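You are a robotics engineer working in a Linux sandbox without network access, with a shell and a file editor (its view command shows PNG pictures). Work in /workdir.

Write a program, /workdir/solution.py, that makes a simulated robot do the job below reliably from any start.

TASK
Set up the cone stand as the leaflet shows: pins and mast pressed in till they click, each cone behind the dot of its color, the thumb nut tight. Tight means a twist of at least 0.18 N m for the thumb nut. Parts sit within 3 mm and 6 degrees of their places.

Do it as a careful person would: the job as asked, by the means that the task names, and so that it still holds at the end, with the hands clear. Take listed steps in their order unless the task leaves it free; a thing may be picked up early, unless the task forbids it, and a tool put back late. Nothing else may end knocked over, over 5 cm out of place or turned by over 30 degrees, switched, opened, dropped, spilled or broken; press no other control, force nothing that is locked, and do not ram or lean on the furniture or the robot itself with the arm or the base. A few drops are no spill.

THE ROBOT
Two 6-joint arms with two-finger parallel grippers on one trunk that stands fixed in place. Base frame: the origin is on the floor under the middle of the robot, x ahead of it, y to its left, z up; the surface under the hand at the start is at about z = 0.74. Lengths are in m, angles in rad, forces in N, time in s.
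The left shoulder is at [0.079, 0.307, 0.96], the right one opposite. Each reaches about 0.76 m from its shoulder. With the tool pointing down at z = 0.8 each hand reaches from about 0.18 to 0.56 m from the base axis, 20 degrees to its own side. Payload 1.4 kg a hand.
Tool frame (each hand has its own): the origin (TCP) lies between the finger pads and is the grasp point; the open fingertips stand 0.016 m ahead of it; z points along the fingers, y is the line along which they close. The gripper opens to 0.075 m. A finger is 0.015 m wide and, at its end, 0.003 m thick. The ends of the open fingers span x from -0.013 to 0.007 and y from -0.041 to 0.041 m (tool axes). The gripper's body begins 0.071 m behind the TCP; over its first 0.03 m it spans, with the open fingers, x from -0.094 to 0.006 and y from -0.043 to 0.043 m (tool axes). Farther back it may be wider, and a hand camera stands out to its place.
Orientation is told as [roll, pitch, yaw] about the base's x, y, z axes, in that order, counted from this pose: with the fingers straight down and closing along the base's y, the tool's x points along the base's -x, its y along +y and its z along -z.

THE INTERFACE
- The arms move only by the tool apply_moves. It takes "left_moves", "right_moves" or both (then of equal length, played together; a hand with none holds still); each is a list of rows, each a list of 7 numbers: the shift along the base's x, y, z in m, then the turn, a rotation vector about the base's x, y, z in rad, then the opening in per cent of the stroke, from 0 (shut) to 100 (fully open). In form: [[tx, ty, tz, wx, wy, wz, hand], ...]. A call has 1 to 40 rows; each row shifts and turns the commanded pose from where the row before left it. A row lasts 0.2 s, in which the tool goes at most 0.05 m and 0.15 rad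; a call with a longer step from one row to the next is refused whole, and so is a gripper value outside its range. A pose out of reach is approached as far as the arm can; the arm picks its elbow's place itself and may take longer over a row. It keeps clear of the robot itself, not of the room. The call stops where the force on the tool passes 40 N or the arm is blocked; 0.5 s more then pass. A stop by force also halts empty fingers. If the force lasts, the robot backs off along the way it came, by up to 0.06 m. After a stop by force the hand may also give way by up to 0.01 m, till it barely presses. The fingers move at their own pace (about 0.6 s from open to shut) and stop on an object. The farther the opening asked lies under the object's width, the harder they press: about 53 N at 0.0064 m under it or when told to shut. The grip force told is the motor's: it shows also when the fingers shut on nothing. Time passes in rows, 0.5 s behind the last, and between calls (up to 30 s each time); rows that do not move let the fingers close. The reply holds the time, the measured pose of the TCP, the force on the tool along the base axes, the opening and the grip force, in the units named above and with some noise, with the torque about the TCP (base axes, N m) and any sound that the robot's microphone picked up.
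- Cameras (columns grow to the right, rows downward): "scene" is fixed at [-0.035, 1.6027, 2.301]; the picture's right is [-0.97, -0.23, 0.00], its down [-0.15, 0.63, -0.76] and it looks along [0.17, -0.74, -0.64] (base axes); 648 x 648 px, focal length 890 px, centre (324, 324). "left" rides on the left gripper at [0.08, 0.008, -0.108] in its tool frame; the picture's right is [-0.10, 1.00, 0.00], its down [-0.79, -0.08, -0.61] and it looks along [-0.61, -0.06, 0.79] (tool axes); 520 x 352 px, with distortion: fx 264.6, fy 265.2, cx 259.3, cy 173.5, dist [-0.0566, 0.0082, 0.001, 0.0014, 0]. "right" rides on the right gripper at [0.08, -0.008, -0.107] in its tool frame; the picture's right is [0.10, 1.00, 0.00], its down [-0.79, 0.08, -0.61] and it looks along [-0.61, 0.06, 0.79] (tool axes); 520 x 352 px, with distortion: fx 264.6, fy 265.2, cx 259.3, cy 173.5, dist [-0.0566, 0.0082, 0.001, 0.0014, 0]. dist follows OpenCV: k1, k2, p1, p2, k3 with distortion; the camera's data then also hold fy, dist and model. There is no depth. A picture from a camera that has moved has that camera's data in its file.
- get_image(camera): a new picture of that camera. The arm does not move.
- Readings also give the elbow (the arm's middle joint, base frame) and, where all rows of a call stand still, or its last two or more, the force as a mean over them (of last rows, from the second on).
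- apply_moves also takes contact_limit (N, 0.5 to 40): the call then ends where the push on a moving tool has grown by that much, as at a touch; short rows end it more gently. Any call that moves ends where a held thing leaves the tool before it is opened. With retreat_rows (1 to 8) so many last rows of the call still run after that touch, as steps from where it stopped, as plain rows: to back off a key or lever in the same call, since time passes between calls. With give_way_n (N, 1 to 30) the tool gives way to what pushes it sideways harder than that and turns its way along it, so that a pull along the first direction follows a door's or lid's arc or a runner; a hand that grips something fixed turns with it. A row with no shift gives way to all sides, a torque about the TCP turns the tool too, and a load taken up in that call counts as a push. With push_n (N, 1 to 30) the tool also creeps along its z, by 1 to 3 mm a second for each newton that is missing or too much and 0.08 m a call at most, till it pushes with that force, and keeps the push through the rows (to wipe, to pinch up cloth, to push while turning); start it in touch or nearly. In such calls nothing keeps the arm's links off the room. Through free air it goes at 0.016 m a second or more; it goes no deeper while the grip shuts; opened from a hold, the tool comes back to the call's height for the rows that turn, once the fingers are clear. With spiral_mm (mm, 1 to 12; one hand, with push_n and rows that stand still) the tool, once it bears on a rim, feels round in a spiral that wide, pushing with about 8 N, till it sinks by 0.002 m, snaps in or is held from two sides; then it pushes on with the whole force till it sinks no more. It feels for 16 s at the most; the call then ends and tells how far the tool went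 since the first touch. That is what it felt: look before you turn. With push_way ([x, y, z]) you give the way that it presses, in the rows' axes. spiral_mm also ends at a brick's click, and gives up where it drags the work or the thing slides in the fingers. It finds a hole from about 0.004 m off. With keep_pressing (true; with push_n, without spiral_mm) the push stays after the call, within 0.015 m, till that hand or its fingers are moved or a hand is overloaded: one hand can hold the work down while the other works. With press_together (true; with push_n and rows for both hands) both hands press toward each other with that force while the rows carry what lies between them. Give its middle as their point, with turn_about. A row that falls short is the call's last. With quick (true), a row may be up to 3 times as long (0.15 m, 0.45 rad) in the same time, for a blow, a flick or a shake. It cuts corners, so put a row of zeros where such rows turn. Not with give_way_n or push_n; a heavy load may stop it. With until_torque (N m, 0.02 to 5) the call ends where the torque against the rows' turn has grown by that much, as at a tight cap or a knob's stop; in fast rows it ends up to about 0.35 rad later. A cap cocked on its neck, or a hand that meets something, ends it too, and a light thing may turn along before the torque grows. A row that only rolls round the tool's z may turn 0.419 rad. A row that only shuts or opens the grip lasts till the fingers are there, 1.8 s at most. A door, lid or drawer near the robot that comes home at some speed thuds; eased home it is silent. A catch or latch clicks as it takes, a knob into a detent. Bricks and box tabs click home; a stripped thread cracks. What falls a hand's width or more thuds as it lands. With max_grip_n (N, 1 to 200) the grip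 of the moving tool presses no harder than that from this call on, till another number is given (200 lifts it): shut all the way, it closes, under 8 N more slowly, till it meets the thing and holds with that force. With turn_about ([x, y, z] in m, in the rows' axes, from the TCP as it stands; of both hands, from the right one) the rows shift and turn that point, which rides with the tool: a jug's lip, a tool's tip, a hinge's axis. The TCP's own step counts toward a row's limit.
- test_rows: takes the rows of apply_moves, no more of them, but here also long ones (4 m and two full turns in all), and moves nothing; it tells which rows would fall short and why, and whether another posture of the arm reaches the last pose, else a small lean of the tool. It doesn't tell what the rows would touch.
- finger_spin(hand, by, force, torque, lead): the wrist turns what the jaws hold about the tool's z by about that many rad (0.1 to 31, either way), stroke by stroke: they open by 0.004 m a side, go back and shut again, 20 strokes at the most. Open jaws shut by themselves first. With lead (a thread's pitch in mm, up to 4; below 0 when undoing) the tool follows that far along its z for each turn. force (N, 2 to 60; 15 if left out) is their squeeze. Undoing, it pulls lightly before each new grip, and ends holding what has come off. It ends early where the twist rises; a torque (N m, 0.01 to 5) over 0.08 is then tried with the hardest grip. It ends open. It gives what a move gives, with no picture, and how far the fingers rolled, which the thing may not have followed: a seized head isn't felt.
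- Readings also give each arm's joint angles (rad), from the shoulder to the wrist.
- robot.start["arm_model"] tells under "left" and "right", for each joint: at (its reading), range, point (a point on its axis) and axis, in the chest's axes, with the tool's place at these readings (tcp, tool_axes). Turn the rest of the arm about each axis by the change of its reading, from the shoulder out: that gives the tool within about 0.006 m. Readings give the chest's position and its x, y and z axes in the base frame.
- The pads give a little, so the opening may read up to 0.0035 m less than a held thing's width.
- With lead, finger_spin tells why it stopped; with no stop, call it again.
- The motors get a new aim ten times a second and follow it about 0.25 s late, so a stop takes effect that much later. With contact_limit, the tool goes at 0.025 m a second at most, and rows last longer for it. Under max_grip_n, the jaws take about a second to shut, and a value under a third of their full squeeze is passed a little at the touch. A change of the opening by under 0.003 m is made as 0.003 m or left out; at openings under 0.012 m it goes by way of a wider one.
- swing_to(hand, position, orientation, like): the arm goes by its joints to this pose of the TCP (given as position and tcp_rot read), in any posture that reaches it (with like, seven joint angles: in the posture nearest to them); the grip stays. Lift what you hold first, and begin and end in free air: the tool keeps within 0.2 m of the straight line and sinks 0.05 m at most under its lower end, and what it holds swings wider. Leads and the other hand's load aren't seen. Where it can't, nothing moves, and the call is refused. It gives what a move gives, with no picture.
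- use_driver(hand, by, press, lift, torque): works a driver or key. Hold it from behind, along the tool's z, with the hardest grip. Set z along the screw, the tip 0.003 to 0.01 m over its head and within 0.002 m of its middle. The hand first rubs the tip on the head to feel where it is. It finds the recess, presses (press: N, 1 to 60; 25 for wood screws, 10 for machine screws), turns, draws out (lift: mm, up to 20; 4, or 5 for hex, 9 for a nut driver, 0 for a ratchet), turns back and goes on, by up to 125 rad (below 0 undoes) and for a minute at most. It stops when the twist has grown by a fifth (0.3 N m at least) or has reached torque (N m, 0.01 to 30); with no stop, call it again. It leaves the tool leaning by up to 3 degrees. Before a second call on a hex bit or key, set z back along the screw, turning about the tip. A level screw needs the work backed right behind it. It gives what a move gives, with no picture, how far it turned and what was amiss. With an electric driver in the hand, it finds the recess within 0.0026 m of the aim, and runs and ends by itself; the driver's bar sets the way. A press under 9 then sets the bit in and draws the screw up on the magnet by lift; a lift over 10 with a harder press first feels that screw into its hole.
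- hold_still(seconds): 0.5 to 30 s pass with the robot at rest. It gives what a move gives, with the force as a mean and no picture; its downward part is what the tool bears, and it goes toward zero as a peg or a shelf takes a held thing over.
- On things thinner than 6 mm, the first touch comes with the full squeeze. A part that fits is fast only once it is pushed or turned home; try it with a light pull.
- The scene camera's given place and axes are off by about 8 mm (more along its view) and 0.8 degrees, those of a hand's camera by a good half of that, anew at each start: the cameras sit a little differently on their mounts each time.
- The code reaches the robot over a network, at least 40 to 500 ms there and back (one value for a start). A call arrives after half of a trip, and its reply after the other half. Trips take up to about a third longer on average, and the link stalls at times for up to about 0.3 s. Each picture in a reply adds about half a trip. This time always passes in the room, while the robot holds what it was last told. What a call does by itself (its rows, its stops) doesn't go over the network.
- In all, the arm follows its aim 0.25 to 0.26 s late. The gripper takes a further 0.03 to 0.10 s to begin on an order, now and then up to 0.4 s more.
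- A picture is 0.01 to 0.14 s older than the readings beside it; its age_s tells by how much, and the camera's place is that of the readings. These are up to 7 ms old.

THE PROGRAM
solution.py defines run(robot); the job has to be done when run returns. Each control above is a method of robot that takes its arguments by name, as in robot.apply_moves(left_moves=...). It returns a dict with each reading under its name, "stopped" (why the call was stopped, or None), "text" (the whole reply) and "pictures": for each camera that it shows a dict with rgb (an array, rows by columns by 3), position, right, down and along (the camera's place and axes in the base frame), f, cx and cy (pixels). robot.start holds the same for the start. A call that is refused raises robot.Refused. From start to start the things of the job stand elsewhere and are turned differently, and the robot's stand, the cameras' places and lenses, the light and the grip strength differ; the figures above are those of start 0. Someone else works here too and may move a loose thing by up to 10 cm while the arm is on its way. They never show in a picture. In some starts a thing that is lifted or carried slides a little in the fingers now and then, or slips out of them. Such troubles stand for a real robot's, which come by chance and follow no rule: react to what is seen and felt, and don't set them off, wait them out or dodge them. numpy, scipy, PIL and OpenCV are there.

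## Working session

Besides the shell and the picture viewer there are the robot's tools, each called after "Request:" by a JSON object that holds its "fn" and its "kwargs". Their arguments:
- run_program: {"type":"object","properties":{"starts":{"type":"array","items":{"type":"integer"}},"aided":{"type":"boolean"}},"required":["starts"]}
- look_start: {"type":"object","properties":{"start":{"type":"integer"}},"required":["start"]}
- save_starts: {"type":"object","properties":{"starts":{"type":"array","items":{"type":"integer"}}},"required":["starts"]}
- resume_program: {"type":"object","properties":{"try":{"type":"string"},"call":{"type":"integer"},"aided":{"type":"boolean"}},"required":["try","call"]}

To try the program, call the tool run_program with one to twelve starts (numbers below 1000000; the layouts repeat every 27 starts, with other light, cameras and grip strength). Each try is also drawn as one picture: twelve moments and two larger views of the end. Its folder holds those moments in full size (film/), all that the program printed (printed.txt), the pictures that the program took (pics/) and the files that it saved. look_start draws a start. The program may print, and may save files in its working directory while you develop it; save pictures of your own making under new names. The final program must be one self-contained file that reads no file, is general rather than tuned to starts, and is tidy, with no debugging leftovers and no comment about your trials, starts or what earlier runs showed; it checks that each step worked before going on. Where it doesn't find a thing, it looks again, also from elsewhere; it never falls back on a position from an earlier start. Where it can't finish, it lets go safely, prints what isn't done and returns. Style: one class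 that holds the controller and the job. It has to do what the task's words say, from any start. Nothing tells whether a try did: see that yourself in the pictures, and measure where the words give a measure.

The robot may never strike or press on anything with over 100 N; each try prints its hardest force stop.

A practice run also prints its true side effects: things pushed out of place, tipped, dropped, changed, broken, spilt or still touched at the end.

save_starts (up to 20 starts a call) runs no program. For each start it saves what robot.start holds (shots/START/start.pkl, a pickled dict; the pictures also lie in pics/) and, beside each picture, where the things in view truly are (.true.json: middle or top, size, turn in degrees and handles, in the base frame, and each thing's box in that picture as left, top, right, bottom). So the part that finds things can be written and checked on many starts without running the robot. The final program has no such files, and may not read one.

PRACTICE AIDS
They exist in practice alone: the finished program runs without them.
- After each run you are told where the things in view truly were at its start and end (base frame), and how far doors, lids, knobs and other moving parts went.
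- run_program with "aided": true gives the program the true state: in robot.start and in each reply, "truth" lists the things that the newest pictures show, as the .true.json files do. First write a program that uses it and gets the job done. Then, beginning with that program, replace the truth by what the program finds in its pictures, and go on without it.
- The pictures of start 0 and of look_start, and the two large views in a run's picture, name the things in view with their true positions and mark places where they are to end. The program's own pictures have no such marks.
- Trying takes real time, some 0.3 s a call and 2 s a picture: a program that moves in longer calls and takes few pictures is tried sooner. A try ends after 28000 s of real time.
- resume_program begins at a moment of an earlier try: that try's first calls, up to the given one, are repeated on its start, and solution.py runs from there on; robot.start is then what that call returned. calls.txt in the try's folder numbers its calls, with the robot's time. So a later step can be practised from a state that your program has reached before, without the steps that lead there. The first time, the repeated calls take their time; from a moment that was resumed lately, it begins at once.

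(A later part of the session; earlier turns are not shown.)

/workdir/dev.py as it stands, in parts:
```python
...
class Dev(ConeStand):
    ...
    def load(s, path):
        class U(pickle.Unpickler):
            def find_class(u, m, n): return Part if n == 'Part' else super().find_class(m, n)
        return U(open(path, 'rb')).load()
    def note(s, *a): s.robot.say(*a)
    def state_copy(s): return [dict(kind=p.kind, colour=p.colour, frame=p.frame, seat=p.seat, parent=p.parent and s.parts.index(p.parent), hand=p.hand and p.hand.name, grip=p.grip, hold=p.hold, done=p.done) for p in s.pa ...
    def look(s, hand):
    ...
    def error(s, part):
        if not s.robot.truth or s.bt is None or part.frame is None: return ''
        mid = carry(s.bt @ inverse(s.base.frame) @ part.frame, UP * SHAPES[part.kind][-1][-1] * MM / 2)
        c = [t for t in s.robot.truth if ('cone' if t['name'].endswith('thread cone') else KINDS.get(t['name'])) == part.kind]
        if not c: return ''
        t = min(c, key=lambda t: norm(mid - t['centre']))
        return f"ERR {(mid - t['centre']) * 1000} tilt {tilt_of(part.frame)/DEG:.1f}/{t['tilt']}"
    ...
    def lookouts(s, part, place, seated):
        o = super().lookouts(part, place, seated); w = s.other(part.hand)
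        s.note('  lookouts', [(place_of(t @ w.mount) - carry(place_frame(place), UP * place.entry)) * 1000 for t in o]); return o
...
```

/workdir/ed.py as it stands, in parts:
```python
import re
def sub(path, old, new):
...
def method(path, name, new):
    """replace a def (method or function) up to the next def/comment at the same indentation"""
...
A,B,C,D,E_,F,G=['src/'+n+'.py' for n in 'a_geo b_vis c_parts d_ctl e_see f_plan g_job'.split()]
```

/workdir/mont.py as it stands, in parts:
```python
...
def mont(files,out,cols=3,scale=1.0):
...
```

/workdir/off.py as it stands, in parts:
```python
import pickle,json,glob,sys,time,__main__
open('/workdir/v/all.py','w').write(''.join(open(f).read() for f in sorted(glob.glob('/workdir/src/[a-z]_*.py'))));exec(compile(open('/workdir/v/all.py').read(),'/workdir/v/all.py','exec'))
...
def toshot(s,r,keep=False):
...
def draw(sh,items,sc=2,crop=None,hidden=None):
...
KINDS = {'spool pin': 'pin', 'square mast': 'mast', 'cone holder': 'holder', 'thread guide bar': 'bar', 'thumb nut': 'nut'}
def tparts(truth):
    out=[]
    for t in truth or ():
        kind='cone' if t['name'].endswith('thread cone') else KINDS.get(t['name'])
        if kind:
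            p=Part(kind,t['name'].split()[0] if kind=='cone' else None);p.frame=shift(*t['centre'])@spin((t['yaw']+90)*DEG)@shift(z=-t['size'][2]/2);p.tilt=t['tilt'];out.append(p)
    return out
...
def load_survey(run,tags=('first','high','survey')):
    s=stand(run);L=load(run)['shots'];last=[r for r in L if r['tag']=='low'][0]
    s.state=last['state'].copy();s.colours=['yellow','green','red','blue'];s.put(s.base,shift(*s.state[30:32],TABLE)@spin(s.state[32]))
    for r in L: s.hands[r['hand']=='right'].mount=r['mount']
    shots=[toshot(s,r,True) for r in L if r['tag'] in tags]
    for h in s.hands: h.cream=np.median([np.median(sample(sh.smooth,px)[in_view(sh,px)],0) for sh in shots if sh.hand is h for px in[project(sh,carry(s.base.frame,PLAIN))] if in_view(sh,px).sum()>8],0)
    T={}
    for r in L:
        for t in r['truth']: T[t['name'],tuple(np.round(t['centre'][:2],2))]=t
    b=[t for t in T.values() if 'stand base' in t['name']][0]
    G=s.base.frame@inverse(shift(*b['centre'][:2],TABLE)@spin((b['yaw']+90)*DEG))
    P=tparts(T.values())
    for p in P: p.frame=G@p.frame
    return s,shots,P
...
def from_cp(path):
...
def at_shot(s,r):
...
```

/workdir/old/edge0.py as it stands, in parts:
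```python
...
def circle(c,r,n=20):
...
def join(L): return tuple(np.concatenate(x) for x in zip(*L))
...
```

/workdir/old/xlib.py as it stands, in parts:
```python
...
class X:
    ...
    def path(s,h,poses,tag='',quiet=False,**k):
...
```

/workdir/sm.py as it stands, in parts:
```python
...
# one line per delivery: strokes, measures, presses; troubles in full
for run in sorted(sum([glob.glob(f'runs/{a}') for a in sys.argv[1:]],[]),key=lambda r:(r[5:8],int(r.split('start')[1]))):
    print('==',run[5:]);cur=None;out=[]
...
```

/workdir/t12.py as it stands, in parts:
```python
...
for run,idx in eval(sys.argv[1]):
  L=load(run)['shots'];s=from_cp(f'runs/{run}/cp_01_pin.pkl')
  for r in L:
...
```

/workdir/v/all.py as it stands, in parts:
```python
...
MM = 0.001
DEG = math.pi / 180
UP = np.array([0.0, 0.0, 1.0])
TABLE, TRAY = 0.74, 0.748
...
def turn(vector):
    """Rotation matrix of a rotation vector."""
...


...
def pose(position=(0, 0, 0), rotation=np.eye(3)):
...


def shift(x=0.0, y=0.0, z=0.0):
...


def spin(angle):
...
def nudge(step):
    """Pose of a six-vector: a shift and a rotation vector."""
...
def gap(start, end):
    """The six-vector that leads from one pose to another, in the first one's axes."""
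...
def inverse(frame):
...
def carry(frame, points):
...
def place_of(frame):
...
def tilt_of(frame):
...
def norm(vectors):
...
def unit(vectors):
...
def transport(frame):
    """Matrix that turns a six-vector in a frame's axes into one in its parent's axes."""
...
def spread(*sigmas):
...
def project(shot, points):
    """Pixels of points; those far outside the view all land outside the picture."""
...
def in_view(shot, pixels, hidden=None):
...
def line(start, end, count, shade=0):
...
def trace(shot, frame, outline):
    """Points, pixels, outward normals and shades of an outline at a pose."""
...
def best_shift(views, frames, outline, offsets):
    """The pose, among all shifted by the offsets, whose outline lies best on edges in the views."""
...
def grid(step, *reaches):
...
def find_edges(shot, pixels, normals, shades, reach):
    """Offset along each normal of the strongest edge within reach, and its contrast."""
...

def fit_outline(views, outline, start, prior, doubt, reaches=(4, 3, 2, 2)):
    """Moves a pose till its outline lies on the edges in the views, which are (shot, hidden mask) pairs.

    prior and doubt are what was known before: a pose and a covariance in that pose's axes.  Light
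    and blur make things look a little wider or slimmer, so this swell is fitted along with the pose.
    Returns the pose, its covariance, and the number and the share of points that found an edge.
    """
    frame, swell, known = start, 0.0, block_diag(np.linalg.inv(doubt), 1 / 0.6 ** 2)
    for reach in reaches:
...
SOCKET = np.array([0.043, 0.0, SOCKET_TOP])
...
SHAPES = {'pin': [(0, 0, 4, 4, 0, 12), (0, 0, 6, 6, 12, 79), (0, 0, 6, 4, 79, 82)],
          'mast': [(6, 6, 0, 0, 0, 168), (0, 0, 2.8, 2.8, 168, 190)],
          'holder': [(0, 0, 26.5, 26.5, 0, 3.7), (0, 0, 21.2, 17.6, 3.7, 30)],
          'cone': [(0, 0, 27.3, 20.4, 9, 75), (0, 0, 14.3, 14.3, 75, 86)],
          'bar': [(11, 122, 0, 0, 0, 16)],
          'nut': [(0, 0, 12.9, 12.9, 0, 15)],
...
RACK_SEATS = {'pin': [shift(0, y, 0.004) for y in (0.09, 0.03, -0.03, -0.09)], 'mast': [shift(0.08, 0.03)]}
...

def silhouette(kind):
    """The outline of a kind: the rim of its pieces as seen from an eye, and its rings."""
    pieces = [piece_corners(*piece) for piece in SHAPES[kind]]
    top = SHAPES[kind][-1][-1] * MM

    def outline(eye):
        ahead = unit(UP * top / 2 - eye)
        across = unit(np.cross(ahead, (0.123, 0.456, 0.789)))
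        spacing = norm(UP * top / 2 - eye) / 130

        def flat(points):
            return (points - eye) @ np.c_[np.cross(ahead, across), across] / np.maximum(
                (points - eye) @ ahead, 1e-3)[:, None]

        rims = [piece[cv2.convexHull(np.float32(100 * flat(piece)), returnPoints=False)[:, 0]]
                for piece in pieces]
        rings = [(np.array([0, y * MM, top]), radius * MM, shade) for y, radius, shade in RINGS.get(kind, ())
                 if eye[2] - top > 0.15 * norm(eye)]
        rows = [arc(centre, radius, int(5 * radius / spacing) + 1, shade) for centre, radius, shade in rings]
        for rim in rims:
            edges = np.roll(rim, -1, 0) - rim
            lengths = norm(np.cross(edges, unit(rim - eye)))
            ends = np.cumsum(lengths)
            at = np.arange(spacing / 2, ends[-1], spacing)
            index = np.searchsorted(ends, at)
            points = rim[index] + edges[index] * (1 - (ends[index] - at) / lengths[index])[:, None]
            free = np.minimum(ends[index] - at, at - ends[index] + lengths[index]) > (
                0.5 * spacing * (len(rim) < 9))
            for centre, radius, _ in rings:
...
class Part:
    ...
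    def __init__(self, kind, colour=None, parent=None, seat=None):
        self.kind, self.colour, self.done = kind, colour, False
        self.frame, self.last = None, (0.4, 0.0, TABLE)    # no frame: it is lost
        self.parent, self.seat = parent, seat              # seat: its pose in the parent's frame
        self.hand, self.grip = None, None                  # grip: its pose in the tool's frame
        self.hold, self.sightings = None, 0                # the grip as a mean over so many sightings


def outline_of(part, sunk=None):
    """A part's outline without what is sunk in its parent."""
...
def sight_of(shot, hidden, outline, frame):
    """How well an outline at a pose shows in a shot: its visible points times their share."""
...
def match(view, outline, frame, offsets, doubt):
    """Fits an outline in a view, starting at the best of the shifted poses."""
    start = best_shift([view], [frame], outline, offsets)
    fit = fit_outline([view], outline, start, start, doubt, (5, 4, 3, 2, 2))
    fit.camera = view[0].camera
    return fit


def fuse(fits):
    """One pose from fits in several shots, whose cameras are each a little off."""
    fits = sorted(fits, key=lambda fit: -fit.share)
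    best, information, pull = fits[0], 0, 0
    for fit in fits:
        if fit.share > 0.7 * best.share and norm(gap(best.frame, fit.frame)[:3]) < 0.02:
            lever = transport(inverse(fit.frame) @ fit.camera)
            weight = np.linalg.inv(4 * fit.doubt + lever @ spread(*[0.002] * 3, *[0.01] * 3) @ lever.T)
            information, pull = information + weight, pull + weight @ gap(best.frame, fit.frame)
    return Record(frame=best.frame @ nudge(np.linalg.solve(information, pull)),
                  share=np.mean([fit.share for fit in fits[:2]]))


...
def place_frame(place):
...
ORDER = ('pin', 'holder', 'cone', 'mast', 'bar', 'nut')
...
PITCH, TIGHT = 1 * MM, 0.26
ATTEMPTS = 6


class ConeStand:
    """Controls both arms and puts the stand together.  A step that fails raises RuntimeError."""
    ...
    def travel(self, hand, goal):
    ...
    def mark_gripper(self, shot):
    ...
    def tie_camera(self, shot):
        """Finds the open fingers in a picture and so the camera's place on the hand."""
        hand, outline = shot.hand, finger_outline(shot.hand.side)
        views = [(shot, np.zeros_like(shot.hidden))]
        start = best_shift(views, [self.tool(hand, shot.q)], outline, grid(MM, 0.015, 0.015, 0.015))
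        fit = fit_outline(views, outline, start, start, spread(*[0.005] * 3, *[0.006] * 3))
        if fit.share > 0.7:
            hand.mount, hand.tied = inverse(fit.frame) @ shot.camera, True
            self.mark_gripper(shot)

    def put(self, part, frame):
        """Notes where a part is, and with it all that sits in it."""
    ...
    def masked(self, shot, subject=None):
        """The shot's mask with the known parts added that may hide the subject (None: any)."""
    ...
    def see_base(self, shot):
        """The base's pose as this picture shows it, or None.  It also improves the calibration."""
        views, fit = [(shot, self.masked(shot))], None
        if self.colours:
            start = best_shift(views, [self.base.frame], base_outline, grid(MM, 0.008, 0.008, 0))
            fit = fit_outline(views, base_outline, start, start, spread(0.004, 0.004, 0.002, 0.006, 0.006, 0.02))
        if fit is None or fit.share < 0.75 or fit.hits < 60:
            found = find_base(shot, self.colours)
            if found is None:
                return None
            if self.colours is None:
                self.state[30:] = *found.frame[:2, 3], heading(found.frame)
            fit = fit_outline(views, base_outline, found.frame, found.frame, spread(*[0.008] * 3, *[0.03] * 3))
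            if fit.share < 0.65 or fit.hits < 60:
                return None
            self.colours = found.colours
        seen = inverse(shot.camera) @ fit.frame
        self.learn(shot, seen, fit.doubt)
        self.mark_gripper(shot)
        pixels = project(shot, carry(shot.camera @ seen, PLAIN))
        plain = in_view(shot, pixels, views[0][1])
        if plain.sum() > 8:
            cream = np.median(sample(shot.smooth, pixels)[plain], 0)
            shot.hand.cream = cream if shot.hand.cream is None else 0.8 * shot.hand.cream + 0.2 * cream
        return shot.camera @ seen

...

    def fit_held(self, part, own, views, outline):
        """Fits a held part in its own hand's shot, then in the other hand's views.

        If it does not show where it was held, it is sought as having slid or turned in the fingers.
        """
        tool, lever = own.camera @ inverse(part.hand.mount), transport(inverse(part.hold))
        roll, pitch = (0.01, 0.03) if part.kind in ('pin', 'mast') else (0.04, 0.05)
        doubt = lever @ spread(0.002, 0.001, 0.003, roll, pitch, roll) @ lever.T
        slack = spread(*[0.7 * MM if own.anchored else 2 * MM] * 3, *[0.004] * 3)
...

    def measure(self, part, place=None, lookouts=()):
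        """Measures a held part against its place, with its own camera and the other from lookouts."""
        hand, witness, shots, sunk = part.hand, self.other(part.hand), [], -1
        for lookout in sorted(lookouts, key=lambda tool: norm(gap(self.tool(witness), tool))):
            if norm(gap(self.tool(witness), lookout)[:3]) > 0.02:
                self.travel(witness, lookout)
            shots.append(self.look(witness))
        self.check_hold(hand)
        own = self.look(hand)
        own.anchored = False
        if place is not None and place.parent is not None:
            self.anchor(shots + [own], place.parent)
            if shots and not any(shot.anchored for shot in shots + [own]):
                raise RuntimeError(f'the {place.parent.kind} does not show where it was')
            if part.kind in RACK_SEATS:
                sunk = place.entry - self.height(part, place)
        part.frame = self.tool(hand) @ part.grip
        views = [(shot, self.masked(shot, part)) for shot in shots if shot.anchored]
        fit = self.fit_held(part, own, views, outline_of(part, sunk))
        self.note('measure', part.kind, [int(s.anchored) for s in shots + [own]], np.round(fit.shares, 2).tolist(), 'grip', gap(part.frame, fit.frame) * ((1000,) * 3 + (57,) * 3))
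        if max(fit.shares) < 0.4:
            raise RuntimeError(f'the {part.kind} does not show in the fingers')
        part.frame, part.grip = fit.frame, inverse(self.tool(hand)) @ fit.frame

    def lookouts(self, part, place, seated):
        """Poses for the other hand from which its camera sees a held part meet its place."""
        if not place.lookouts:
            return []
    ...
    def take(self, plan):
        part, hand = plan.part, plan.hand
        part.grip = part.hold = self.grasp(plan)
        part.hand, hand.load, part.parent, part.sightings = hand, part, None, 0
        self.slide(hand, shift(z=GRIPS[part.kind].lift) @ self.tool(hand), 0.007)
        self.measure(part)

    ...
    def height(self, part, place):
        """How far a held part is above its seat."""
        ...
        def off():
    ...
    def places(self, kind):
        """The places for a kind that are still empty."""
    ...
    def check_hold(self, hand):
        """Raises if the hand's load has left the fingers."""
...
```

```bash
cd /workdir; cp -r src old/src_024
python3 - <<'E'
from ed import *
method(B,'fit_outline','''
def sighting(shot, hidden, outline, frame, lever=np.eye(6)):
    """An outline that should show at a pose in a shot; the lever turns the unknowns into its move."""
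    return Record(shot=shot, hidden=hidden, outline=outline, frame=frame, lever=lever)


def adjust(sights, doubt, reaches=(5, 4, 3, 2, 2)):
    """Finds the unknowns that lay all sights' outlines on edges; doubt is their covariance before.

    Light and blur make things look a little wider or slimmer, so each sight's swell is fitted too.
    Returns the unknowns and their covariance, and notes in each sight how many points were in view
    and how many and what share of them found an edge.
    """
    size = len(doubt)
    known = block_diag(np.linalg.inv(doubt), np.eye(len(sights)) / 0.6 ** 2)
    state = np.zeros(len(known))

    def misses(k, extra=0.0):
        sight = sights[k]
        frame = sight.frame @ nudge(sight.lever @ state[:size] + extra)
        return ((project(sight.shot, carry(frame, sight.points)) - sight.goals) * sight.normals).sum(1) + state[size + k]

    for reach in reaches:
        for sight in sights:
            frame = sight.frame @ nudge(sight.lever @ state[:size])
            points, pixels, normals, shades = trace(sight.shot, frame, sight.outline)
            offsets, contrast = find_edges(sight.shot, pixels, normals, shades, reach)
            seen = in_view(sight.shot, pixels, sight.hidden)
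            sight.points, sight.normals = carry(inverse(frame), points)[seen], normals[seen]
            sight.goals = (pixels + offsets[:, None] * normals)[seen]
            sight.trust = np.clip((contrast[seen] - 0.03) / 0.12, 0, 1)
        for _ in range(3):
            information, pull = known, known @ state
            for k, sight in enumerate(sights):
                miss = misses(k)
                slopes = np.zeros((len(state), len(miss)))
                slopes[:size] = sight.lever.T @ [(misses(k, 1e-5 * axis) - miss) / 1e-5 for axis in np.eye(6)]
                slopes[size + k] = 1
                weighted = slopes * sight.trust / (1 + (3 * miss / reach) ** 2) ** 2 / (0.6 ** 2 + CORR * len(miss))
                information, pull = information + weighted @ slopes.T, pull + weighted @ miss
            state = state - np.linalg.solve(information, pull)
    for k, sight in enumerate(sights):
        sight.count, sight.hits = len(sight.trust), int(((abs(misses(k)) < 0.8) & (sight.trust > 0.15)).sum())
        sight.share = sight.hits / max(sight.count, 1)
    return state[:size], np.linalg.inv(information)[:size, :size]


CORR = 0.0


def fit_outline(view, outline, start, doubt, reaches=(4, 3, 2, 2)):
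    """Fits one outline in a view, which is a shot and the mask of what is hidden in it."""
    fit = sighting(*view, outline, start)
    step, fit.doubt = adjust([fit], doubt, reaches)
    fit.frame = start @ nudge(step)
    return fit
''')
sub(C,'''    fit = fit_outline([view], outline, start, start, doubt, (5, 4, 3, 2, 2))
    fit.camera = view[0].camera
    return fit
''','''    return fit_outline(view, outline, start, doubt, (5, 4, 3, 2, 2))
''')
sub(C,'inverse(fit.frame) @ fit.camera','inverse(fit.frame) @ fit.shot.camera')
sub(C,'''def silhouette(kind):
    """The outline of a kind: the rim of its pieces as seen from an eye, and its rings."""
''','''def creases(piece, eye, spacing):
    """The edges of a box between two faces that both show well from an eye."""
    middle, half = piece.mean(0), np.ptp(piece, axis=0) / 2
    corner, beyond = middle + np.sign(eye - middle) * half, abs(eye - middle) - half
    rows = []
    for axis, (a, b) in enumerate(((1, 2), (0, 2), (0, 1))):
        if min(beyond[a] * half[b], beyond[b] * half[a]) > 0.75 * spacing * norm(corner - eye):
            start, end = corner.copy(), corner.copy()
            start[axis], end[axis] = middle[axis] - half[axis], middle[axis] + half[axis]
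            length = norm(np.cross(end - start, unit((start + end) / 2 - eye)))
            rows.append(line(start, end, int(length / spacing)))
    return rows


def silhouette(kind):
    """The outline of a kind as seen from an eye: its rings, and its pieces' rims and creases."""
''')
sub(C,'''        for rim in rims:
            edges =''','''        rows += [row for piece in pieces if len(piece) == 8 for row in creases(piece, eye, spacing)]
        for rim in rims:
            edges =''')
sub(D,'''        views = [(shot, np.zeros_like(shot.hidden))]
        start = best_shift(views, [self.tool(hand, shot.q)], outline, grid(MM, 0.015, 0.015, 0.015))
        fit = fit_outline(views, outline, start, start, spread''','''        view = shot, np.zeros_like(shot.hidden)
        start = best_shift([view], [self.tool(hand, shot.q)], outline, grid(MM, 0.015, 0.015, 0.015))
        fit = fit_outline(view, outline, start, spread''')
sub(D,'''        views, fit = [(shot, self.masked(shot))], None
        if self.colours:
            start = best_shift(views, [self.base.frame], base_outline, grid(MM, 0.008, 0.008, 0))
            fit = fit_outline(views, base_outline, start, start, spread''','''        view, fit = (shot, self.masked(shot)), None
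        if self.colours:
            start = best_shift([view], [self.base.frame], base_outline, grid(MM, 0.008, 0.008, 0))
            fit = fit_outline(view, base_outline, start, spread''')
sub(D,'fit_outline(views, base_outline, found.frame, found.frame, spread','fit_outline(view, base_outline, found.frame, spread')
sub(D,'in_view(shot, pixels, views[0][1])','in_view(shot, pixels, view[1])')
method(E_,'fit_held','''
    def landmarks(self, shot, lever):
        """Sights of the base and of the parts that are fixed to it; lever(frame) gives their levers."""
        sights = [sighting(shot, self.masked(shot), base_outline, self.base.frame, lever(self.base.frame))]
        for part in self.parts:
            covered = any(other.done and other.kind == 'cone' and norm(other.frame[:2, 3] - part.frame[:2, 3]) < 0.01
                          for other in self.parts if part.done)
            if part.done and part.kind in ('pin', 'mast', 'bar') and not covered:
                sights.append(sighting(shot, self.masked(shot, part), outline_of(part), part.frame, lever(part.frame)))
        return [sight for sight in sights if sight_of(shot, sight.hidden, sight.outline, sight.frame) > 1]

    def fit_against_stand(self, part, frame, doubt, shots, outline):
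        """Fits a part along with the stand in some shots, whose cameras are each a little off.

        The unknowns are six-vectors: the part's move, then each shot's tool's error.  A held part
        shares the error of the last shot, which is its own hand's.
        """
        count, tools = len(shots), [self.tool(shot.hand, shot.q) for shot in shots]

        def lever(index, at, by):
            return np.kron(np.eye(count + 1)[index], transport(inverse(at) @ by))

        own = lever(0, frame, frame)
        whole = own + lever(count, frame, tools[-1]) if part.hand else own
        sights, marks = [], []
        for k, (shot, tool) in enumerate(zip(shots, tools), 1):
            hidden = shot.hidden if shot.hand is part.hand else self.masked(shot, part)
            sights.append(sighting(shot, hidden, outline, frame, whole - lever(k, frame, tool)))
            marks += self.landmarks(shot, lambda at: -lever(k, at, tool))
        step, after = adjust(sights + marks, block_diag(doubt, *[TOOL_DOUBT] * count))
        return Record(frame=frame @ nudge(whole @ step), step=step[:6], doubt=after[:6, :6], marks=marks,
                      shares=[sight.share for sight in sights if sight.count > 12] or [0.0])

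    def fit_held(self, part, shots, outline):
        """Fits a held part.  If it does not show where it was held, it is sought as having slid or turned."""
        tool, lever = self.tool(part.hand), transport(inverse(part.hold))
        roll, pitch = (0.01, 0.03) if part.kind in ('pin', 'mast') else (0.04, 0.05)
        loose = lever @ spread(0.002, 0.001, 0.003, roll, pitch, roll) @ lever.T
        start = tool @ part.hold
        fit = self.fit_against_stand(part, start, loose if part.doubt is None else part.doubt + LOOSE * loose, shots, outline)
        if min(fit.shares) < 0.8:
            frames = [tool @ pose(rotation=turn((0, angle * DEG, 0))) @ part.hold for angle in range(-24, 25, 2)]
            axis = fit.frame[:3, 2]
            offsets = grid(MM, 0.006, 0.012) @ np.array([np.cross(tool[:3, 1], axis), 1.5 * axis])
            views = [(shot, shot.hidden if shot.hand is part.hand else self.masked(shot, part)) for shot in shots]
            slid = best_shift(views, frames, outline, offsets)
            wide = self.fit_against_stand(part, slid, loose, shots, outline)
            self.note('   wide', np.round(fit.shares, 2).tolist(), np.round(wide.shares, 2).tolist(), gap(fit.frame, wide.frame) * ((1000,) * 3 + (57,) * 3))
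            if np.mean(wide.shares) > np.mean(fit.shares) + 0.1:
                fit, start = wide, slid
        if max(fit.shares) > 0.6:
            part.hold = inverse(tool) @ start @ nudge(fit.step)
            part.doubt = INFL * fit.doubt if len(shots) > 1 else part.doubt
        return fit
''')
method(E_,'anchor','')
method(E_,'measure','''
    def measure(self, part, place=None, lookouts=()):
        """Measures a held part against its place, with its own camera and the other from lookouts."""
        hand, witness, shots, sunk = part.hand, self.other(part.hand), [], -1
        for lookout in sorted(lookouts, key=lambda tool: norm(gap(self.tool(witness), tool))):
            if norm(gap(self.tool(witness), lookout)[:3]) > 0.02:
                self.travel(witness, lookout)
            shots.append(self.look(witness))
        self.check_hold(hand)
        shots.append(self.look(hand))
        if place is not None and place.parent is not None:
            for shot in shots:
                self.see_base(shot)
            for shot in shots:
                self.mark_gripper(shot)
            if part.kind in RACK_SEATS:
                sunk = place.entry - self.height(part, place)
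        part.frame = self.tool(hand) @ part.grip
        fit = self.fit_held(part, shots, outline_of(part, sunk))
        count, hits = sum(mark.count for mark in fit.marks), sum(mark.hits for mark in fit.marks)
        self.note('measure', part.kind, np.round(fit.shares, 2).tolist(), f'marks {hits}/{count}', 'grip', gap(part.frame, fit.frame) * ((1000,) * 3 + (57,) * 3))
        if place is not None and place.parent is not None and count > 60 and hits < 0.4 * count:
            raise RuntimeError('the stand does not show where it was')
        if max(fit.shares) < 0.4:
            raise RuntimeError(f'the {part.kind} does not show in the fingers')
        part.frame, part.grip = fit.frame, inverse(self.tool(hand)) @ fit.frame
''')
sub(D,'ATTEMPTS = 6\n','ATTEMPTS = 6\nTOOL_DOUBT = spread(*[1.2 * MM] * 3, *[0.004] * 3)   # what the calibration leaves open\nLOOSE, INFL = 0.1, 2\n')
sub(C,"self.hold, self.sightings = None, 0                # the grip as a mean over so many sightings","self.hold, self.doubt = None, None                 # the grip without the arm's error, its covariance")
sub(G,"part.hand, hand.load, part.parent, part.sightings = hand, part, None, 0","part.hand, hand.load, part.parent, part.doubt = hand, part, None, None")
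E
cat > t10.py <<'E'
from off import *
import re
# replay the measure() calls of a run with the present code:  t10.py RUNS sel [settings]
def err(s,r,part):
    b=[t for t in r['truth'] if 'stand base' in t['name']]
    if b: s.bt=shift(*b[0]['centre'][:2],TABLE)@spin((b[0]['yaw']+90)*DEG)
    mid=carry(s.bt@inverse(s.base.frame)@part.frame,UP*SHAPES[part.kind][-1][-1]*MM/2)
    c=[t for t in r['truth'] if ('cone' if t['name'].endswith('thread cone') else KINDS.get(t['name']))==part.kind]
    if not c: return np.full(3,np.nan),0
    t=min(c,key=lambda t:norm(mid-t['centre']));return (mid-t['centre'])*1000,t['tilt']
def replay(run,sel,loud):
    L=load(run)['shots'];s=from_cp(f'runs/{run}/cp_01_pin.pkl');s.note=(lambda *a:print(*a)) if loud else (lambda *a:None);s.bt=s.base.frame
    old={int(m[0]):np.array(m[1].split(),float) for m in re.findall(r'\[(\d+) t\d+\] +at .*ERR \[(.*?)\]',open(f'runs/{run}/log.txt').read())}
    s.travel=lambda *a:None;hold={};group=[];out=[]
    for r in L:
        if r['tag'].startswith('sight'): hold={}
        if not r['tag'].startswith('measure') or not sel(r): group=[];continue
        group.append(r)
        if not any(p['hand']==r['hand'] for p in r['parts']): continue
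        at_shot(s,r);h=s.hands[r['hand']=='right'];part=h.load
        if s.mast.done: s.mast.seat=pose(SOCKET-UP*.024);s.put(s.base,s.base.frame)
        part.hold,part.doubt=hold.get(id(part),(part.hold,None))
        it=iter(group)
        def look(hand):
            x=next(it);hand.cream=x['cream'];sh=toshot(s,x,True);return sh
        s.look=look;w=s.other(h)
        pl=min(s.places(part.kind),key=lambda p:norm(place_frame(p)[:2,3]-(s.tool(h)@part.grip)[:2,3]))
        near=norm(place_frame(pl)[:2,3]-(s.tool(h)@part.grip)[:2,3])<.03
        if loud: print(r['n'],end=' ')
        try: s.measure(part,pl if near else None,[s.tool(w,x['q']) for x in group[:-1]])
        except RuntimeError as e: print(run,r['n'],e)
        hold[id(part)]=part.hold,part.doubt;group=[];e,t=err(s,r,part)
        if loud: print("       ERR",e,'old',old.get(r['n']),f'tilt {tilt_of(part.frame)/DEG:.1f}/{t}',"hold",place_of(part.hold)*1000,"grip",place_of(part.grip)*1000)
        if near and r['n'] in old: out.append((part.kind,run,r['n'],e,old[r['n']]))
    return out
if __name__=='__main__':
    import off
    for a in sys.argv[3:]: exec(a,off.__dict__)
    runs=sum([[os.path.basename(p) for p in sorted(glob.glob('runs/'+a))] for a in sys.argv[1].split()],[])
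    out=sum([replay(run,eval('lambda r:'+sys.argv[2]),len(runs)==1 and len(sys.argv)==3) for run in runs],[])
    for k in ORDER:
        o=[x for x in out if x[0]==k]
        if o:
            a,b=np.array([x[3] for x in o]),np.array([x[4] for x in o]);f=lambda a:f'rms {np.sqrt(np.nanmean(a**2,0))} mean {np.nanmean(a,0)} p90xy {np.nanpercentile(norm(a[:,:2]),90):.1f}'
            print(k,len(o),'new',f(a),'| old',f(b))
E
sed -i 's/;p.sightings=getattr(p,.sightings.,0)/;p.doubt=d.get("doubt")/' off.py; sed -i 's/hold=p.hold, done/hold=p.hold, doubt=p.doubt, done/' dev.py
time python3 t10.py 024_start2 "612<r['n']<760"
```

```text
624 measure bar [0.9] marks 16/57 grip [-1.3  1.7 -2.1  0.1 -2.2 -0.3]
       ERR [-3.  -2.7  3.1] old None tilt 3.6/3 hold [ 6.2  0.5 17.9] grip [ 6.6 -1.3 19.4]
630 measure bar [0.85, 0.93, 0.85] marks 121/161 grip [-2.6 -0.2 -0.5  0.6 -1.6 -0.3]
       ERR [ 0.7  0.4 -1.5] old [ 2.9 -0.9 -1.8] tilt 1.8/1 hold [ 6.4  0.8 17.6] grip [ 6.3 -2.1 18.5]
638 measure bar [0.88, 0.86, 0.85] marks 105/133 grip [-0.6  1.1 -0.5 -0.2 -1.8  0.2]
       ERR [ 1.1 -0.2 -1.2] old [ 4.7  0.1 -2.2] tilt 1.5/1 hold [ 6.2  0.7 17.9] grip [ 6.3 -1.  19.3]
644 measure bar [0.85, 0.92, 0.85] marks 104/137 grip [-4.  -0.2  1.2 -0.2 -2.1  0.1]
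       ERR [ 0.6  0.2 -1.5] old [-1.  -4.6  2.3] tilt 1.9/1 hold [ 6.3  0.6 17.8] grip [ 6.  -1.7 19.3]
649 measure bar [0.93, 0.84, 0.84] marks 80/142 grip [ 4.5  4.5 -4.2 -0.4 -2.5 -0. ]
       ERR [ 2.5  0.3 -1.5] old [-3.3 -3.6  3.7] tilt 2.7/2 hold [ 6.2  0.6 17.9] grip [ 6.3  0.3 19.5]
655 measure bar [0.83, 0.92, 0.83] marks 105/132 grip [ 5.4  3.9 -4.5 -0.2 -3.   0.1]
       ERR [ 1.   0.1 -1.1] old [ 1.9 -0.6  1. ] tilt 3.2/3 hold [ 6.4  0.5 17.6] grip [ 6.4 -1.  18.7]
660 measure bar [0.92, 0.83, 0.84] marks 102/129 grip [ 2.   3.5 -0.3 -0.2 -1.3  0.4]
       ERR [ 1.2 -0.2 -1.4] old [ 2.4 -2.9 -0.2] tilt 3.1/2 hold [ 6.8  0.6 17.1] grip [ 7.8  1.7 15.8]
666 measure bar [0.86, 0.9, 0.84] marks 75/132 grip [-1.8 -0.3 -3.7  0.1 -1.5  0. ]
       ERR [ 2.4 -0.4 -1.9] old [ 3.2 -1.7 -1.4] tilt 1.8/1 hold [ 6.5  0.5 17.4] grip [ 6.4  0.7 19.5]
673 measure bar [0.91, 0.82, 0.85] marks 79/137 grip [-0.5  0.9 -0.1 -0.2 -2.6  0.1]
       ERR [ 2.5 -0.  -2.2] old [-3.7 -4.7  4.6] tilt 3.0/2 hold [ 6.4  0.5 17.6] grip [ 5.8  0.5 19.3]
681 measure bar [0.83, 0.91, 0.85] marks 105/136 grip [ 5.6  5.2 -5.8 -0.1 -3.4  0.2]
       ERR [ 1.1  0.5 -2.1] old [-3.4 -3.9  3.3] tilt 3.8/3 hold [ 6.4  0.3 17.5] grip [ 6.3 -1.1 18. ]
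688 measure bar [0.91, 0.84, 0.84] marks 76/136 grip [ 7.2  4.7 -5.4 -0.1 -3.3  0.3]
       ERR [ 2.8 -0.  -2.1] old [-0.4 -6.6  2.2] tilt 3.3/3 hold [ 6.5  0.4 17.4] grip [ 6.9  1.  17.8]
693 measure bar [0.86, 0.94, 0.83] marks 102/133 grip [ 2.6  6.4 -3.1 -0.2 -2.3  0.1]
       ERR [ 1.6  0.1 -1.9] old [ -1.3 -12.5   3.3] tilt 3.4/3 hold [ 6.5  0.4 17.3] grip [ 6.2 -0.2 16.7]
701 measure bar [0.94, 0.85, 0.85] marks 76/134 grip [ 5.4  9.7 -5.1 -0.9 -3.  -0.5]
       ERR [ 2.9  0.4 -2.5] old [ 0.6 -8.9  1.5] tilt 4.1/4 hold [ 6.2  0.4 17.6] grip [ 4.1  0.9 18.1]
709 measure bar [0.86, 0.93, 0.87] marks 75/137 grip [ 2.6  8.9 -4.4 -0.7 -1.3 -0.6]
       ERR [ 2.8 -0.5 -2.5] old [ 0.5 -4.   0.4] tilt 2.7/2 hold [ 6.1  0.3 17.6] grip [ 4.1  0.6 18.7]
717 measure bar [0.93, 0.83, 0.85] marks 79/132 grip [ 3.5  4.9 -2.2 -0.8 -2.8 -0.9]
       ERR [ 3.2 -0.3 -2.1] old [-1.6 -7.6  2.8] tilt 3.6/3 hold [ 6.3  0.4 17.4] grip [ 5.2  1.1 17.2]
723 measure bar [0.85, 0.94, 0.86] marks 100/122 grip [ 4.6  8.1 -2.9 -1.  -1.5 -0.7]
       ERR [ 0.5  0.2 -2.3] old [-0.2 -4.3  1.4] tilt 2.7/2 hold [ 6.5  0.4 17.1] grip [ 5.2  0.4 14.7]
731 measure bar [0.87, 0.83, 0.85] marks 83/134 grip [ 2.8  5.7 -5.6  0.1 -0.9 -0.1]
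       ERR [ 2.7 -0.4 -2.5] old [-1.  -9.5  2.5] tilt 1.7/1 hold [ 6.7  0.5 16.9] grip [ 7.2  2.4 15.8]
738 measure bar [0.85, 0.92, 0.87] marks 82/136 grip [ 4.9  8.2 -5.2 -0.7 -2.1 -0.4]
       ERR [ 2.5 -0.6 -2.7] old [ 1.1 -9.3  1.9] tilt 2.5/2 hold [ 6.6  0.5 17. ] grip [ 6.9  2.5 16.1]
746 measure bar [0.93, 0.83, 0.87] marks 79/141 grip [ 1.5  8.2 -4.8 -0.7 -1.1 -0.6]
       ERR [ 3.4  0.1 -2.8] old [ 5.6 -0.5 -3. ] tilt 1.7/1 hold [ 6.5  0.4 17. ] grip [ 6.8  1.9 16.4]
754 measure bar [0.82, 0.88, 0.86] marks 100/122 grip [-2.5  2.9  0.7  0.  -1.4 -0. ]
       ERR [ 1.7  0.2 -1.4] old [ 2.6 -3.2  1.9] tilt 1.9/1 hold [ 6.8  0.4 16.7] grip [ 8.4  1.4 14.9]
bar 19 new rms [2.2 0.3 2. ] mean [ 2. -0. -2.] p90xy 3.0 | old rms [2.6 5.8 2.4] mean [ 0.5 -4.7  1.3] p90xy 9.4
real	0m9.098s
user	0m8.818s
sys	0m0.446s
```

```bash
cd /workdir; python3 - <<'E'
from ed import *
sub(B,'''        sight.share = sight.hits / max(sight.count, 1)
''','''        sight.share, sight.frame = sight.hits / max(sight.count, 1), sight.frame @ nudge(sight.lever @ state[:size])
''')
sub(B,'''    step, fit.doubt = adjust([fit], doubt, reaches)
    fit.frame = start @ nudge(step)
''','''    fit.doubt = adjust([fit], doubt, reaches)[1]
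''')
sub(B,'''    Returns the unknowns and their covariance, and notes in each sight how many points were in view
    and how many and what share of them found an edge.''','''    Returns the unknowns and their covariance.  Each sight is left with its fitted pose, the count of
    its points in view, and the number and the share of those that found an edge.''')
E
cat > t13.py <<'E'
import t10,off
from off import *
# t13.py RUN "first<r['n']<=last" "[calls to draw]" scale radius z cols: fitted sights of measure()
run=sys.argv[1];want=eval(sys.argv[3]);sc=float(sys.argv[4]);rad=int(sys.argv[5]);z=float(sys.argv[6])/1000;ims=[];last={}
orig=off.ConeStand.fit_against_stand
def fas(s,part,frame,doubt,shots,outline):
    keep=[];adj=off.adjust
    def a(sights,*x):
        st=[x.frame for x in sights];keep.extend(zip(sights,st));return adj(sights,*x)
    off.adjust=a;r=orig(s,part,frame,doubt,shots,outline);off.adjust=adj
    for sh in shots:
        if sh.rec['n'] in want and sh.rec['n'] not in last:
            items=[(x.frame,x.outline,(0,0,255) if x.outline is outline else (0,255,0),x.hidden) for x,st in keep if x.shot is sh]
            c=(*project(sh,carry(items[0][0],UP*z)),rad) if rad else None
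            m=draw(sh,[],sc)
            for f,o,col,hid in items:
                _,px,_,_=trace(sh,f,o)
                for p,v in zip(px,in_view(sh,px,hid)):
                    if v: cv2.circle(m,tuple(np.int32((p+.5)*sc)),1 if sc>3 else 0,col,-1)
            if c: u,v,r_=c;m=cv2.warpAffine(m,np.float32([[1,0,-(u-r_)*sc],[0,1,-(v-r_)*sc]]).round(),(int(2*r_*sc),int(2*r_*sc)))
            cv2.putText(m,f"{sh.rec['n']} "+' '.join(f'{x.hits}/{x.count}' for x,st in keep if x.shot is sh),(4,16),0,.5,(0,255,255),1);ims.append(m);last[sh.rec['n']]=1
    return r
off.ConeStand.fit_against_stand=fas
t10.replay(run,eval('lambda r:'+sys.argv[2]),False);mont(ims,'v/a.png',int(sys.argv[7]))
E
python3 t13.py 024_start2 "612<r['n']<650" "[635,637,641,643,646,648]" 4.5 60 -25 3
```

```text
(no output)
```

View /workdir/v/a.png

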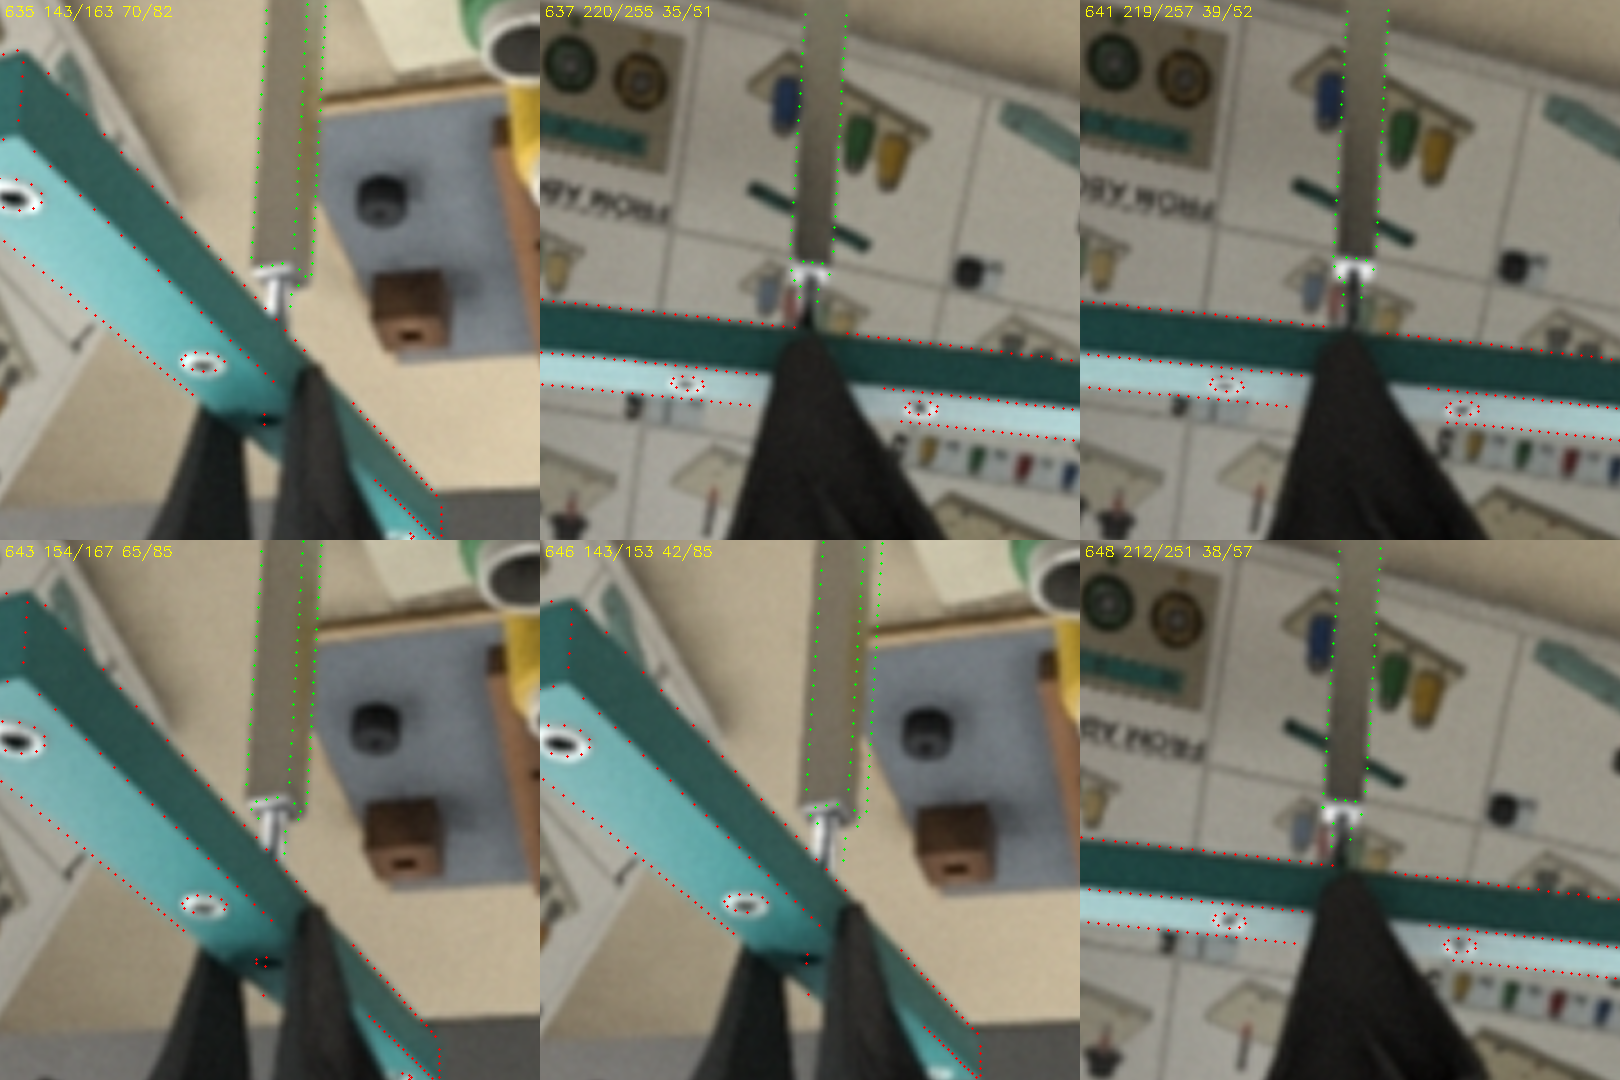

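```bash
cd /workdir; python3 - <<'E'
from ed import *
method(C,'creases','''
def creases(piece, eye, spacing):
    """The edges between a box's top and its sides, where both faces show well from an eye."""
    middle, half = piece.mean(0), np.ptp(piece, axis=0) / 2
    corner, beyond = middle + np.sign(eye - middle) * half, abs(eye - middle) - half
    rows = []
    for along, across in ((0, 1), (1, 0)):
        if min(beyond[2] * half[across], beyond[across] * half[2]) > 0.75 * spacing * norm(corner - eye):
            end = corner - 2 * (corner - middle) * np.eye(3)[along]
            rows.append(line(corner, end, int(norm(np.cross(end - corner, unit(corner + end - 2 * eye))) / spacing)))
    return rows
''')
E
python3 t10.py 024_start2 "612<r['n']<900" | grep ERR | cut -c1-120 | awk 'NR%2'; python3 t10.py 024_start10 "629<r['n']<850" | cut -c1-130| paste - - | awk 'NR%2' | cut -c1-200
```

```text
       ERR [-3.  -2.7  3.1] old None tilt 3.6/3 hold [ 6.2  0.5 17.9] grip [ 6.6 -1.3 19.4]
       ERR [ 1.1 -0.2 -1. ] old [ 4.7  0.1 -2.2] tilt 1.5/1 hold [ 6.2  0.7 17.8] grip [ 6.2 -1.  19.1]
       ERR [ 0.7  0.5 -0.9] old [-3.3 -3.6  3.7] tilt 2.6/2 hold [ 6.4  0.6 17.8] grip [ 6.2 -1.5 18.9]
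       ERR [ 1.2 -0.2 -1.4] old [ 2.4 -2.9 -0.2] tilt 3.1/2 hold [ 6.7  0.6 17.2] grip [ 7.8  1.7 15.8]
       ERR [ 0.9  0.1 -1.8] old [-3.7 -4.7  4.6] tilt 2.8/2 hold [ 6.5  0.4 17.5] grip [ 5.9 -1.1 18.9]
       ERR [ 0.9  0.  -1.5] old [-0.4 -6.6  2.2] tilt 3.1/3 hold [ 6.5  0.3 17.4] grip [ 6.7 -0.9 17.2]
       ERR [ 1.2  0.3 -2. ] old [ 0.6 -8.9  1.5] tilt 4.0/4 hold [ 6.2  0.3 17.6] grip [ 3.8 -0.8 17.6]
       ERR [ 1.5 -0.4 -1.8] old [-1.6 -7.6  2.8] tilt 3.3/3 hold [ 6.2  0.3 17.5] grip [ 5.  -0.6 16.9]
       ERR [ 0.9 -0.3 -1.9] old [-1.  -9.5  2.5] tilt 1.5/1 hold [ 6.7  0.5 16.9] grip [ 7.1  0.6 15.1]
       ERR [ 1.8  0.1 -2.2] old [ 5.6 -0.5 -3. ] tilt 1.6/1 hold [ 6.6  0.4 17. ] grip [ 6.5  0.3 15.8]
       ERR [-0.5 -0.4 -1.9] old [ 2.6 -5.  -8.3] tilt 1.3/1 hold [ 6.4  0.4 15.3] grip [ 6.8  0.1 12.9]
       ERR [ 0.7 -0.2 -1.5] old [11.2  1.4 -4.2] tilt 2.8/2 hold [ 5.7  0.2 16.1] grip [ 5.5 -1.3 18.3]
       ERR [ 0.7  0.3 -1.4] old [14.9  6.9 -6.1] tilt 2.3/3 hold [ 5.8  0.2 16. ] grip [ 6.3 -1.7 18.2]
       ERR [ 0.8 -0.3 -1.5] old [15.8  6.5 -5.1] tilt 3.5/3 hold [ 5.5  0.1 16.3] grip [ 5.3 -1.4 18.1]
       ERR [ 1.1  0.6 -1.7] old [ 8.4 -1.  -3.4] tilt 1.9/1 hold [ 5.7  0.2 16.1] grip [ 5.2 -0.9 17.2]
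       ERR [ 0.6  0.1 -3.2] old [-0.5 -1.5  0.7] tilt 5.4/5 hold [ 5.8  0.2 16. ] grip [ 3.7 -0.2 14.6]
       ERR [ 0.6  0.7 -0.7] old [13.5  5.6 -4.3] tilt 3.6/5 hold [ 5.8  0.3 16. ] grip [ 6.3 -2.6 18.2]
       ERR [ 1.   0.4 -1.2] old [ 7.5  1.9 -2.3] tilt 1.4/1 hold [ 5.7  0.2 16.1] grip [ 5.2 -1.6 17.6]
       ERR [ 1.1  0.3 -1.7] old [ 5.4  0.4 -2. ] tilt 4.8/6 hold [ 5.8  0.2 16.1] grip [ 6.8 -1.9 18.3]
       ERR [ 0.3 -0.4 -3.2] old [ 0.5 -6.2  0.5] tilt 3.0/3 hold [ 5.9  0.2 15.9] grip [ 5.2 -0.3 14. ]
       ERR [ 1.2 -0.5 -1.7] old [ 5.2 -0.2  0.4] tilt 4.9/5 hold [ 5.5  0.1 16.4] grip [ 5.  -0.9 17.7]
642 measure bar [0.85] marks 3/87 grip [ 0.5 -0.1  1.6  0.3 -1.6 -0.3]	       ERR [0.8 4.5 4.2] old None tilt 3.6/4 hold [ 7.5 -0.2 18. ] grip [ 7.1 -0.5 17.4]
656 measure bar [0.85, 0.91, 0.83] marks 28/54 grip [-1.9  3.3 -0.9  0.2 -1.  -0.1]	       ERR [ 3.8  1.3 -0.3] old [ 6.7 -1.2 -0.8] tilt 1.3/1 hold [ 7.2 -0.5 18.3] grip [ 4.9 -0.1 19.2]
669 measure bar [0.84, 0.9, 0.84] marks 34/57 grip [ 1.4  6.9 -1.6  0.2 -2.1 -0.1]	       ERR [ 4.3  2.3 -0.7] old [ 6.2  0.4 -0.3] tilt 2.1/2 hold [ 6.9 -0.3 18.6] grip [ 4.7 -0.8 19.5]
682 measure bar [0.8, 0.9, 0.82] marks 32/50 grip [-0.2  1.3  1.7  0.2 -1.4 -0.9]	       ERR [ 3.1  2.9 -1.3] old [3.6 2.9 0.5] tilt 3.6/4 hold [ 7.1 -0.2 18.3] grip [ 4.7 -2.1 17.7]
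692 measure bar [0.86, 0.9, 0.82] marks 28/61 grip [ 0.1 -0.1 -1.4 -0.  -2.6 -0.5]	       ERR [ 3.2  1.2 -1.4] old [ 2.9  2.2 -0.9] tilt 3.4/3 hold [ 6.9 -0.2 18.5] grip [ 5.2 -0.1 19.8]
       ERR [ 2.5  3.2 -0.9] old [ 4.4  0.9 -2. ] tilt 0.5/3 hold [ 6.8 -0.1 18.5] grip [ 4.1  0.7 20.1]	704 measure bar [0.81, 0.88, 0.82] marks 26/58 grip [-0.5  1.8  1.  -0.3 -2.  -0.6]
       ERR [ 4.1  1.8 -0.9] old [ 4.6  0.5 -0.7] tilt 3.0/3 hold [ 7.  -0.1 18.3] grip [ 4.6 -0.9 19.5]	715 measure bar [0.87, 0.89, 0.84] marks 29/51 grip [ 0.5 -1.1  0.7 -0.  -2.1 -0.9]
       ERR [ 3.5  1.3 -1. ] old [3.3 1.9 0.2] tilt 4.6/4 hold [ 6.9 -0.  18.2] grip [ 4.3 -0.4 18.7]	729 measure bar [0.86, 0.88, 0.84] marks 31/60 grip [ 0.8 -0.5 -1.7  0.1 -2.7 -0.5]
       ERR [ 3.1  1.9 -1.8] old [1.7 2.  0.1] tilt 2.7/3 hold [ 6.9 -0.1 18. ] grip [ 4.  -1.5 17.5]	743 measure bar [0.81, 0.89, 0.85] marks 47/78 grip [-0.7  0.8 -2.9 -0.3 -3.4 -0.7]
       ERR [ 1.7  2.2 -2.3] old [ 3.   3.  -0.3] tilt 4.1/4 hold [ 6.8 -0.  18.3] grip [ 3.5  1.  19.2]	759 measure bar [0.86, 0.91, 0.8] marks 32/73 grip [-1.  -0.  -1.8  0.1 -1.5 -0.6]
       ERR [ 2.1  1.7 -2.9] old [ 6.5 -1.1 -2.2] tilt 3.8/4 hold [ 6.6  0.  18.4] grip [ 2.6  2.1 19.8]	773    wide [0.78, 0.9, 0.83] [0.77, 0.89, 0.72] [-0.1  0.6  0.1 -0.1 -0.  -0. ]
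781    wide [0.87, 0.77, 0.87] [0.88, 0.85, 0.86] [-0.3  0.5 -0.2  0.   1.1 -0. ]	measure bar [0.87, 0.77, 0.87] marks 35/60 grip [ 0.1  0.4 -1.2 -0.5 -1.2 -0.4]
       ERR [ 2.5  2.3 -3. ] old [ 1.6  2.7 -1. ] tilt 2.3/3 hold [ 7.   0.1 17.8] grip [ 4.1 -1.9 17.9]	797    wide [0.57, 0.71, 0.85] [0.72, 0.74, 0.85] [ 0.1  0.3 -0.1  0.1  1.8 -0. ]
803    wide [0.77, 0.39, 0.83] [0.86, 0.39, 0.85] [-0.7  0.1  0.3  0.1  3.5 -0. ]	measure bar [0.77, 0.39, 0.83] marks 30/60 grip [-1.6 -0.7 -2.2 -0.   0.3 -0.2]
measure bar [0.3, 0.88, 0.84] marks 43/86 grip [-4.4 -0.8 -3.2 -0.   1.9  0.4]	       ERR [ 2.2 -0.9 -3.3] old [ 5.2  2.1 -0.1] tilt 0.6/2 hold [ 6.6  0.5 18.1] grip [ 3.4  1.  18.2]
       ERR [ 4.4 -0.5 -4.3] old [ 5.5  2.6 -1.7] tilt 1.6/3 hold [ 6.3  0.3 18.5] grip [ 1.9 -0.8 18.7]	827    wide [0.68, 0.81, 0.86] [0.87, 0.8, 0.49] [ 0.2  3.6  3.6  0.  -1.   0. ]
833    wide [0.84, 0.12, 0.81] [0.83, 0.9, 0.29] [ 1.   5.8  5.   0.3 -0.8 -0. ]	measure bar [0.84, 0.12, 0.81] marks 52/86 grip [-3.6 -4.9 -3.7  0.6 -1.   0.2]
measure bar [0.87, 0.84, 0.84] marks 53/90 grip [-1.  -0.8 -1.3 23.9 -1.9 -0.3]	       ERR [ 2.5  3.1 -1.5] old [ 2.4  1.9 -0.4] tilt 13.6/13 hold [ 1.6 -0.1 18.8] grip [-0.1 -0.5 19. ]
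```

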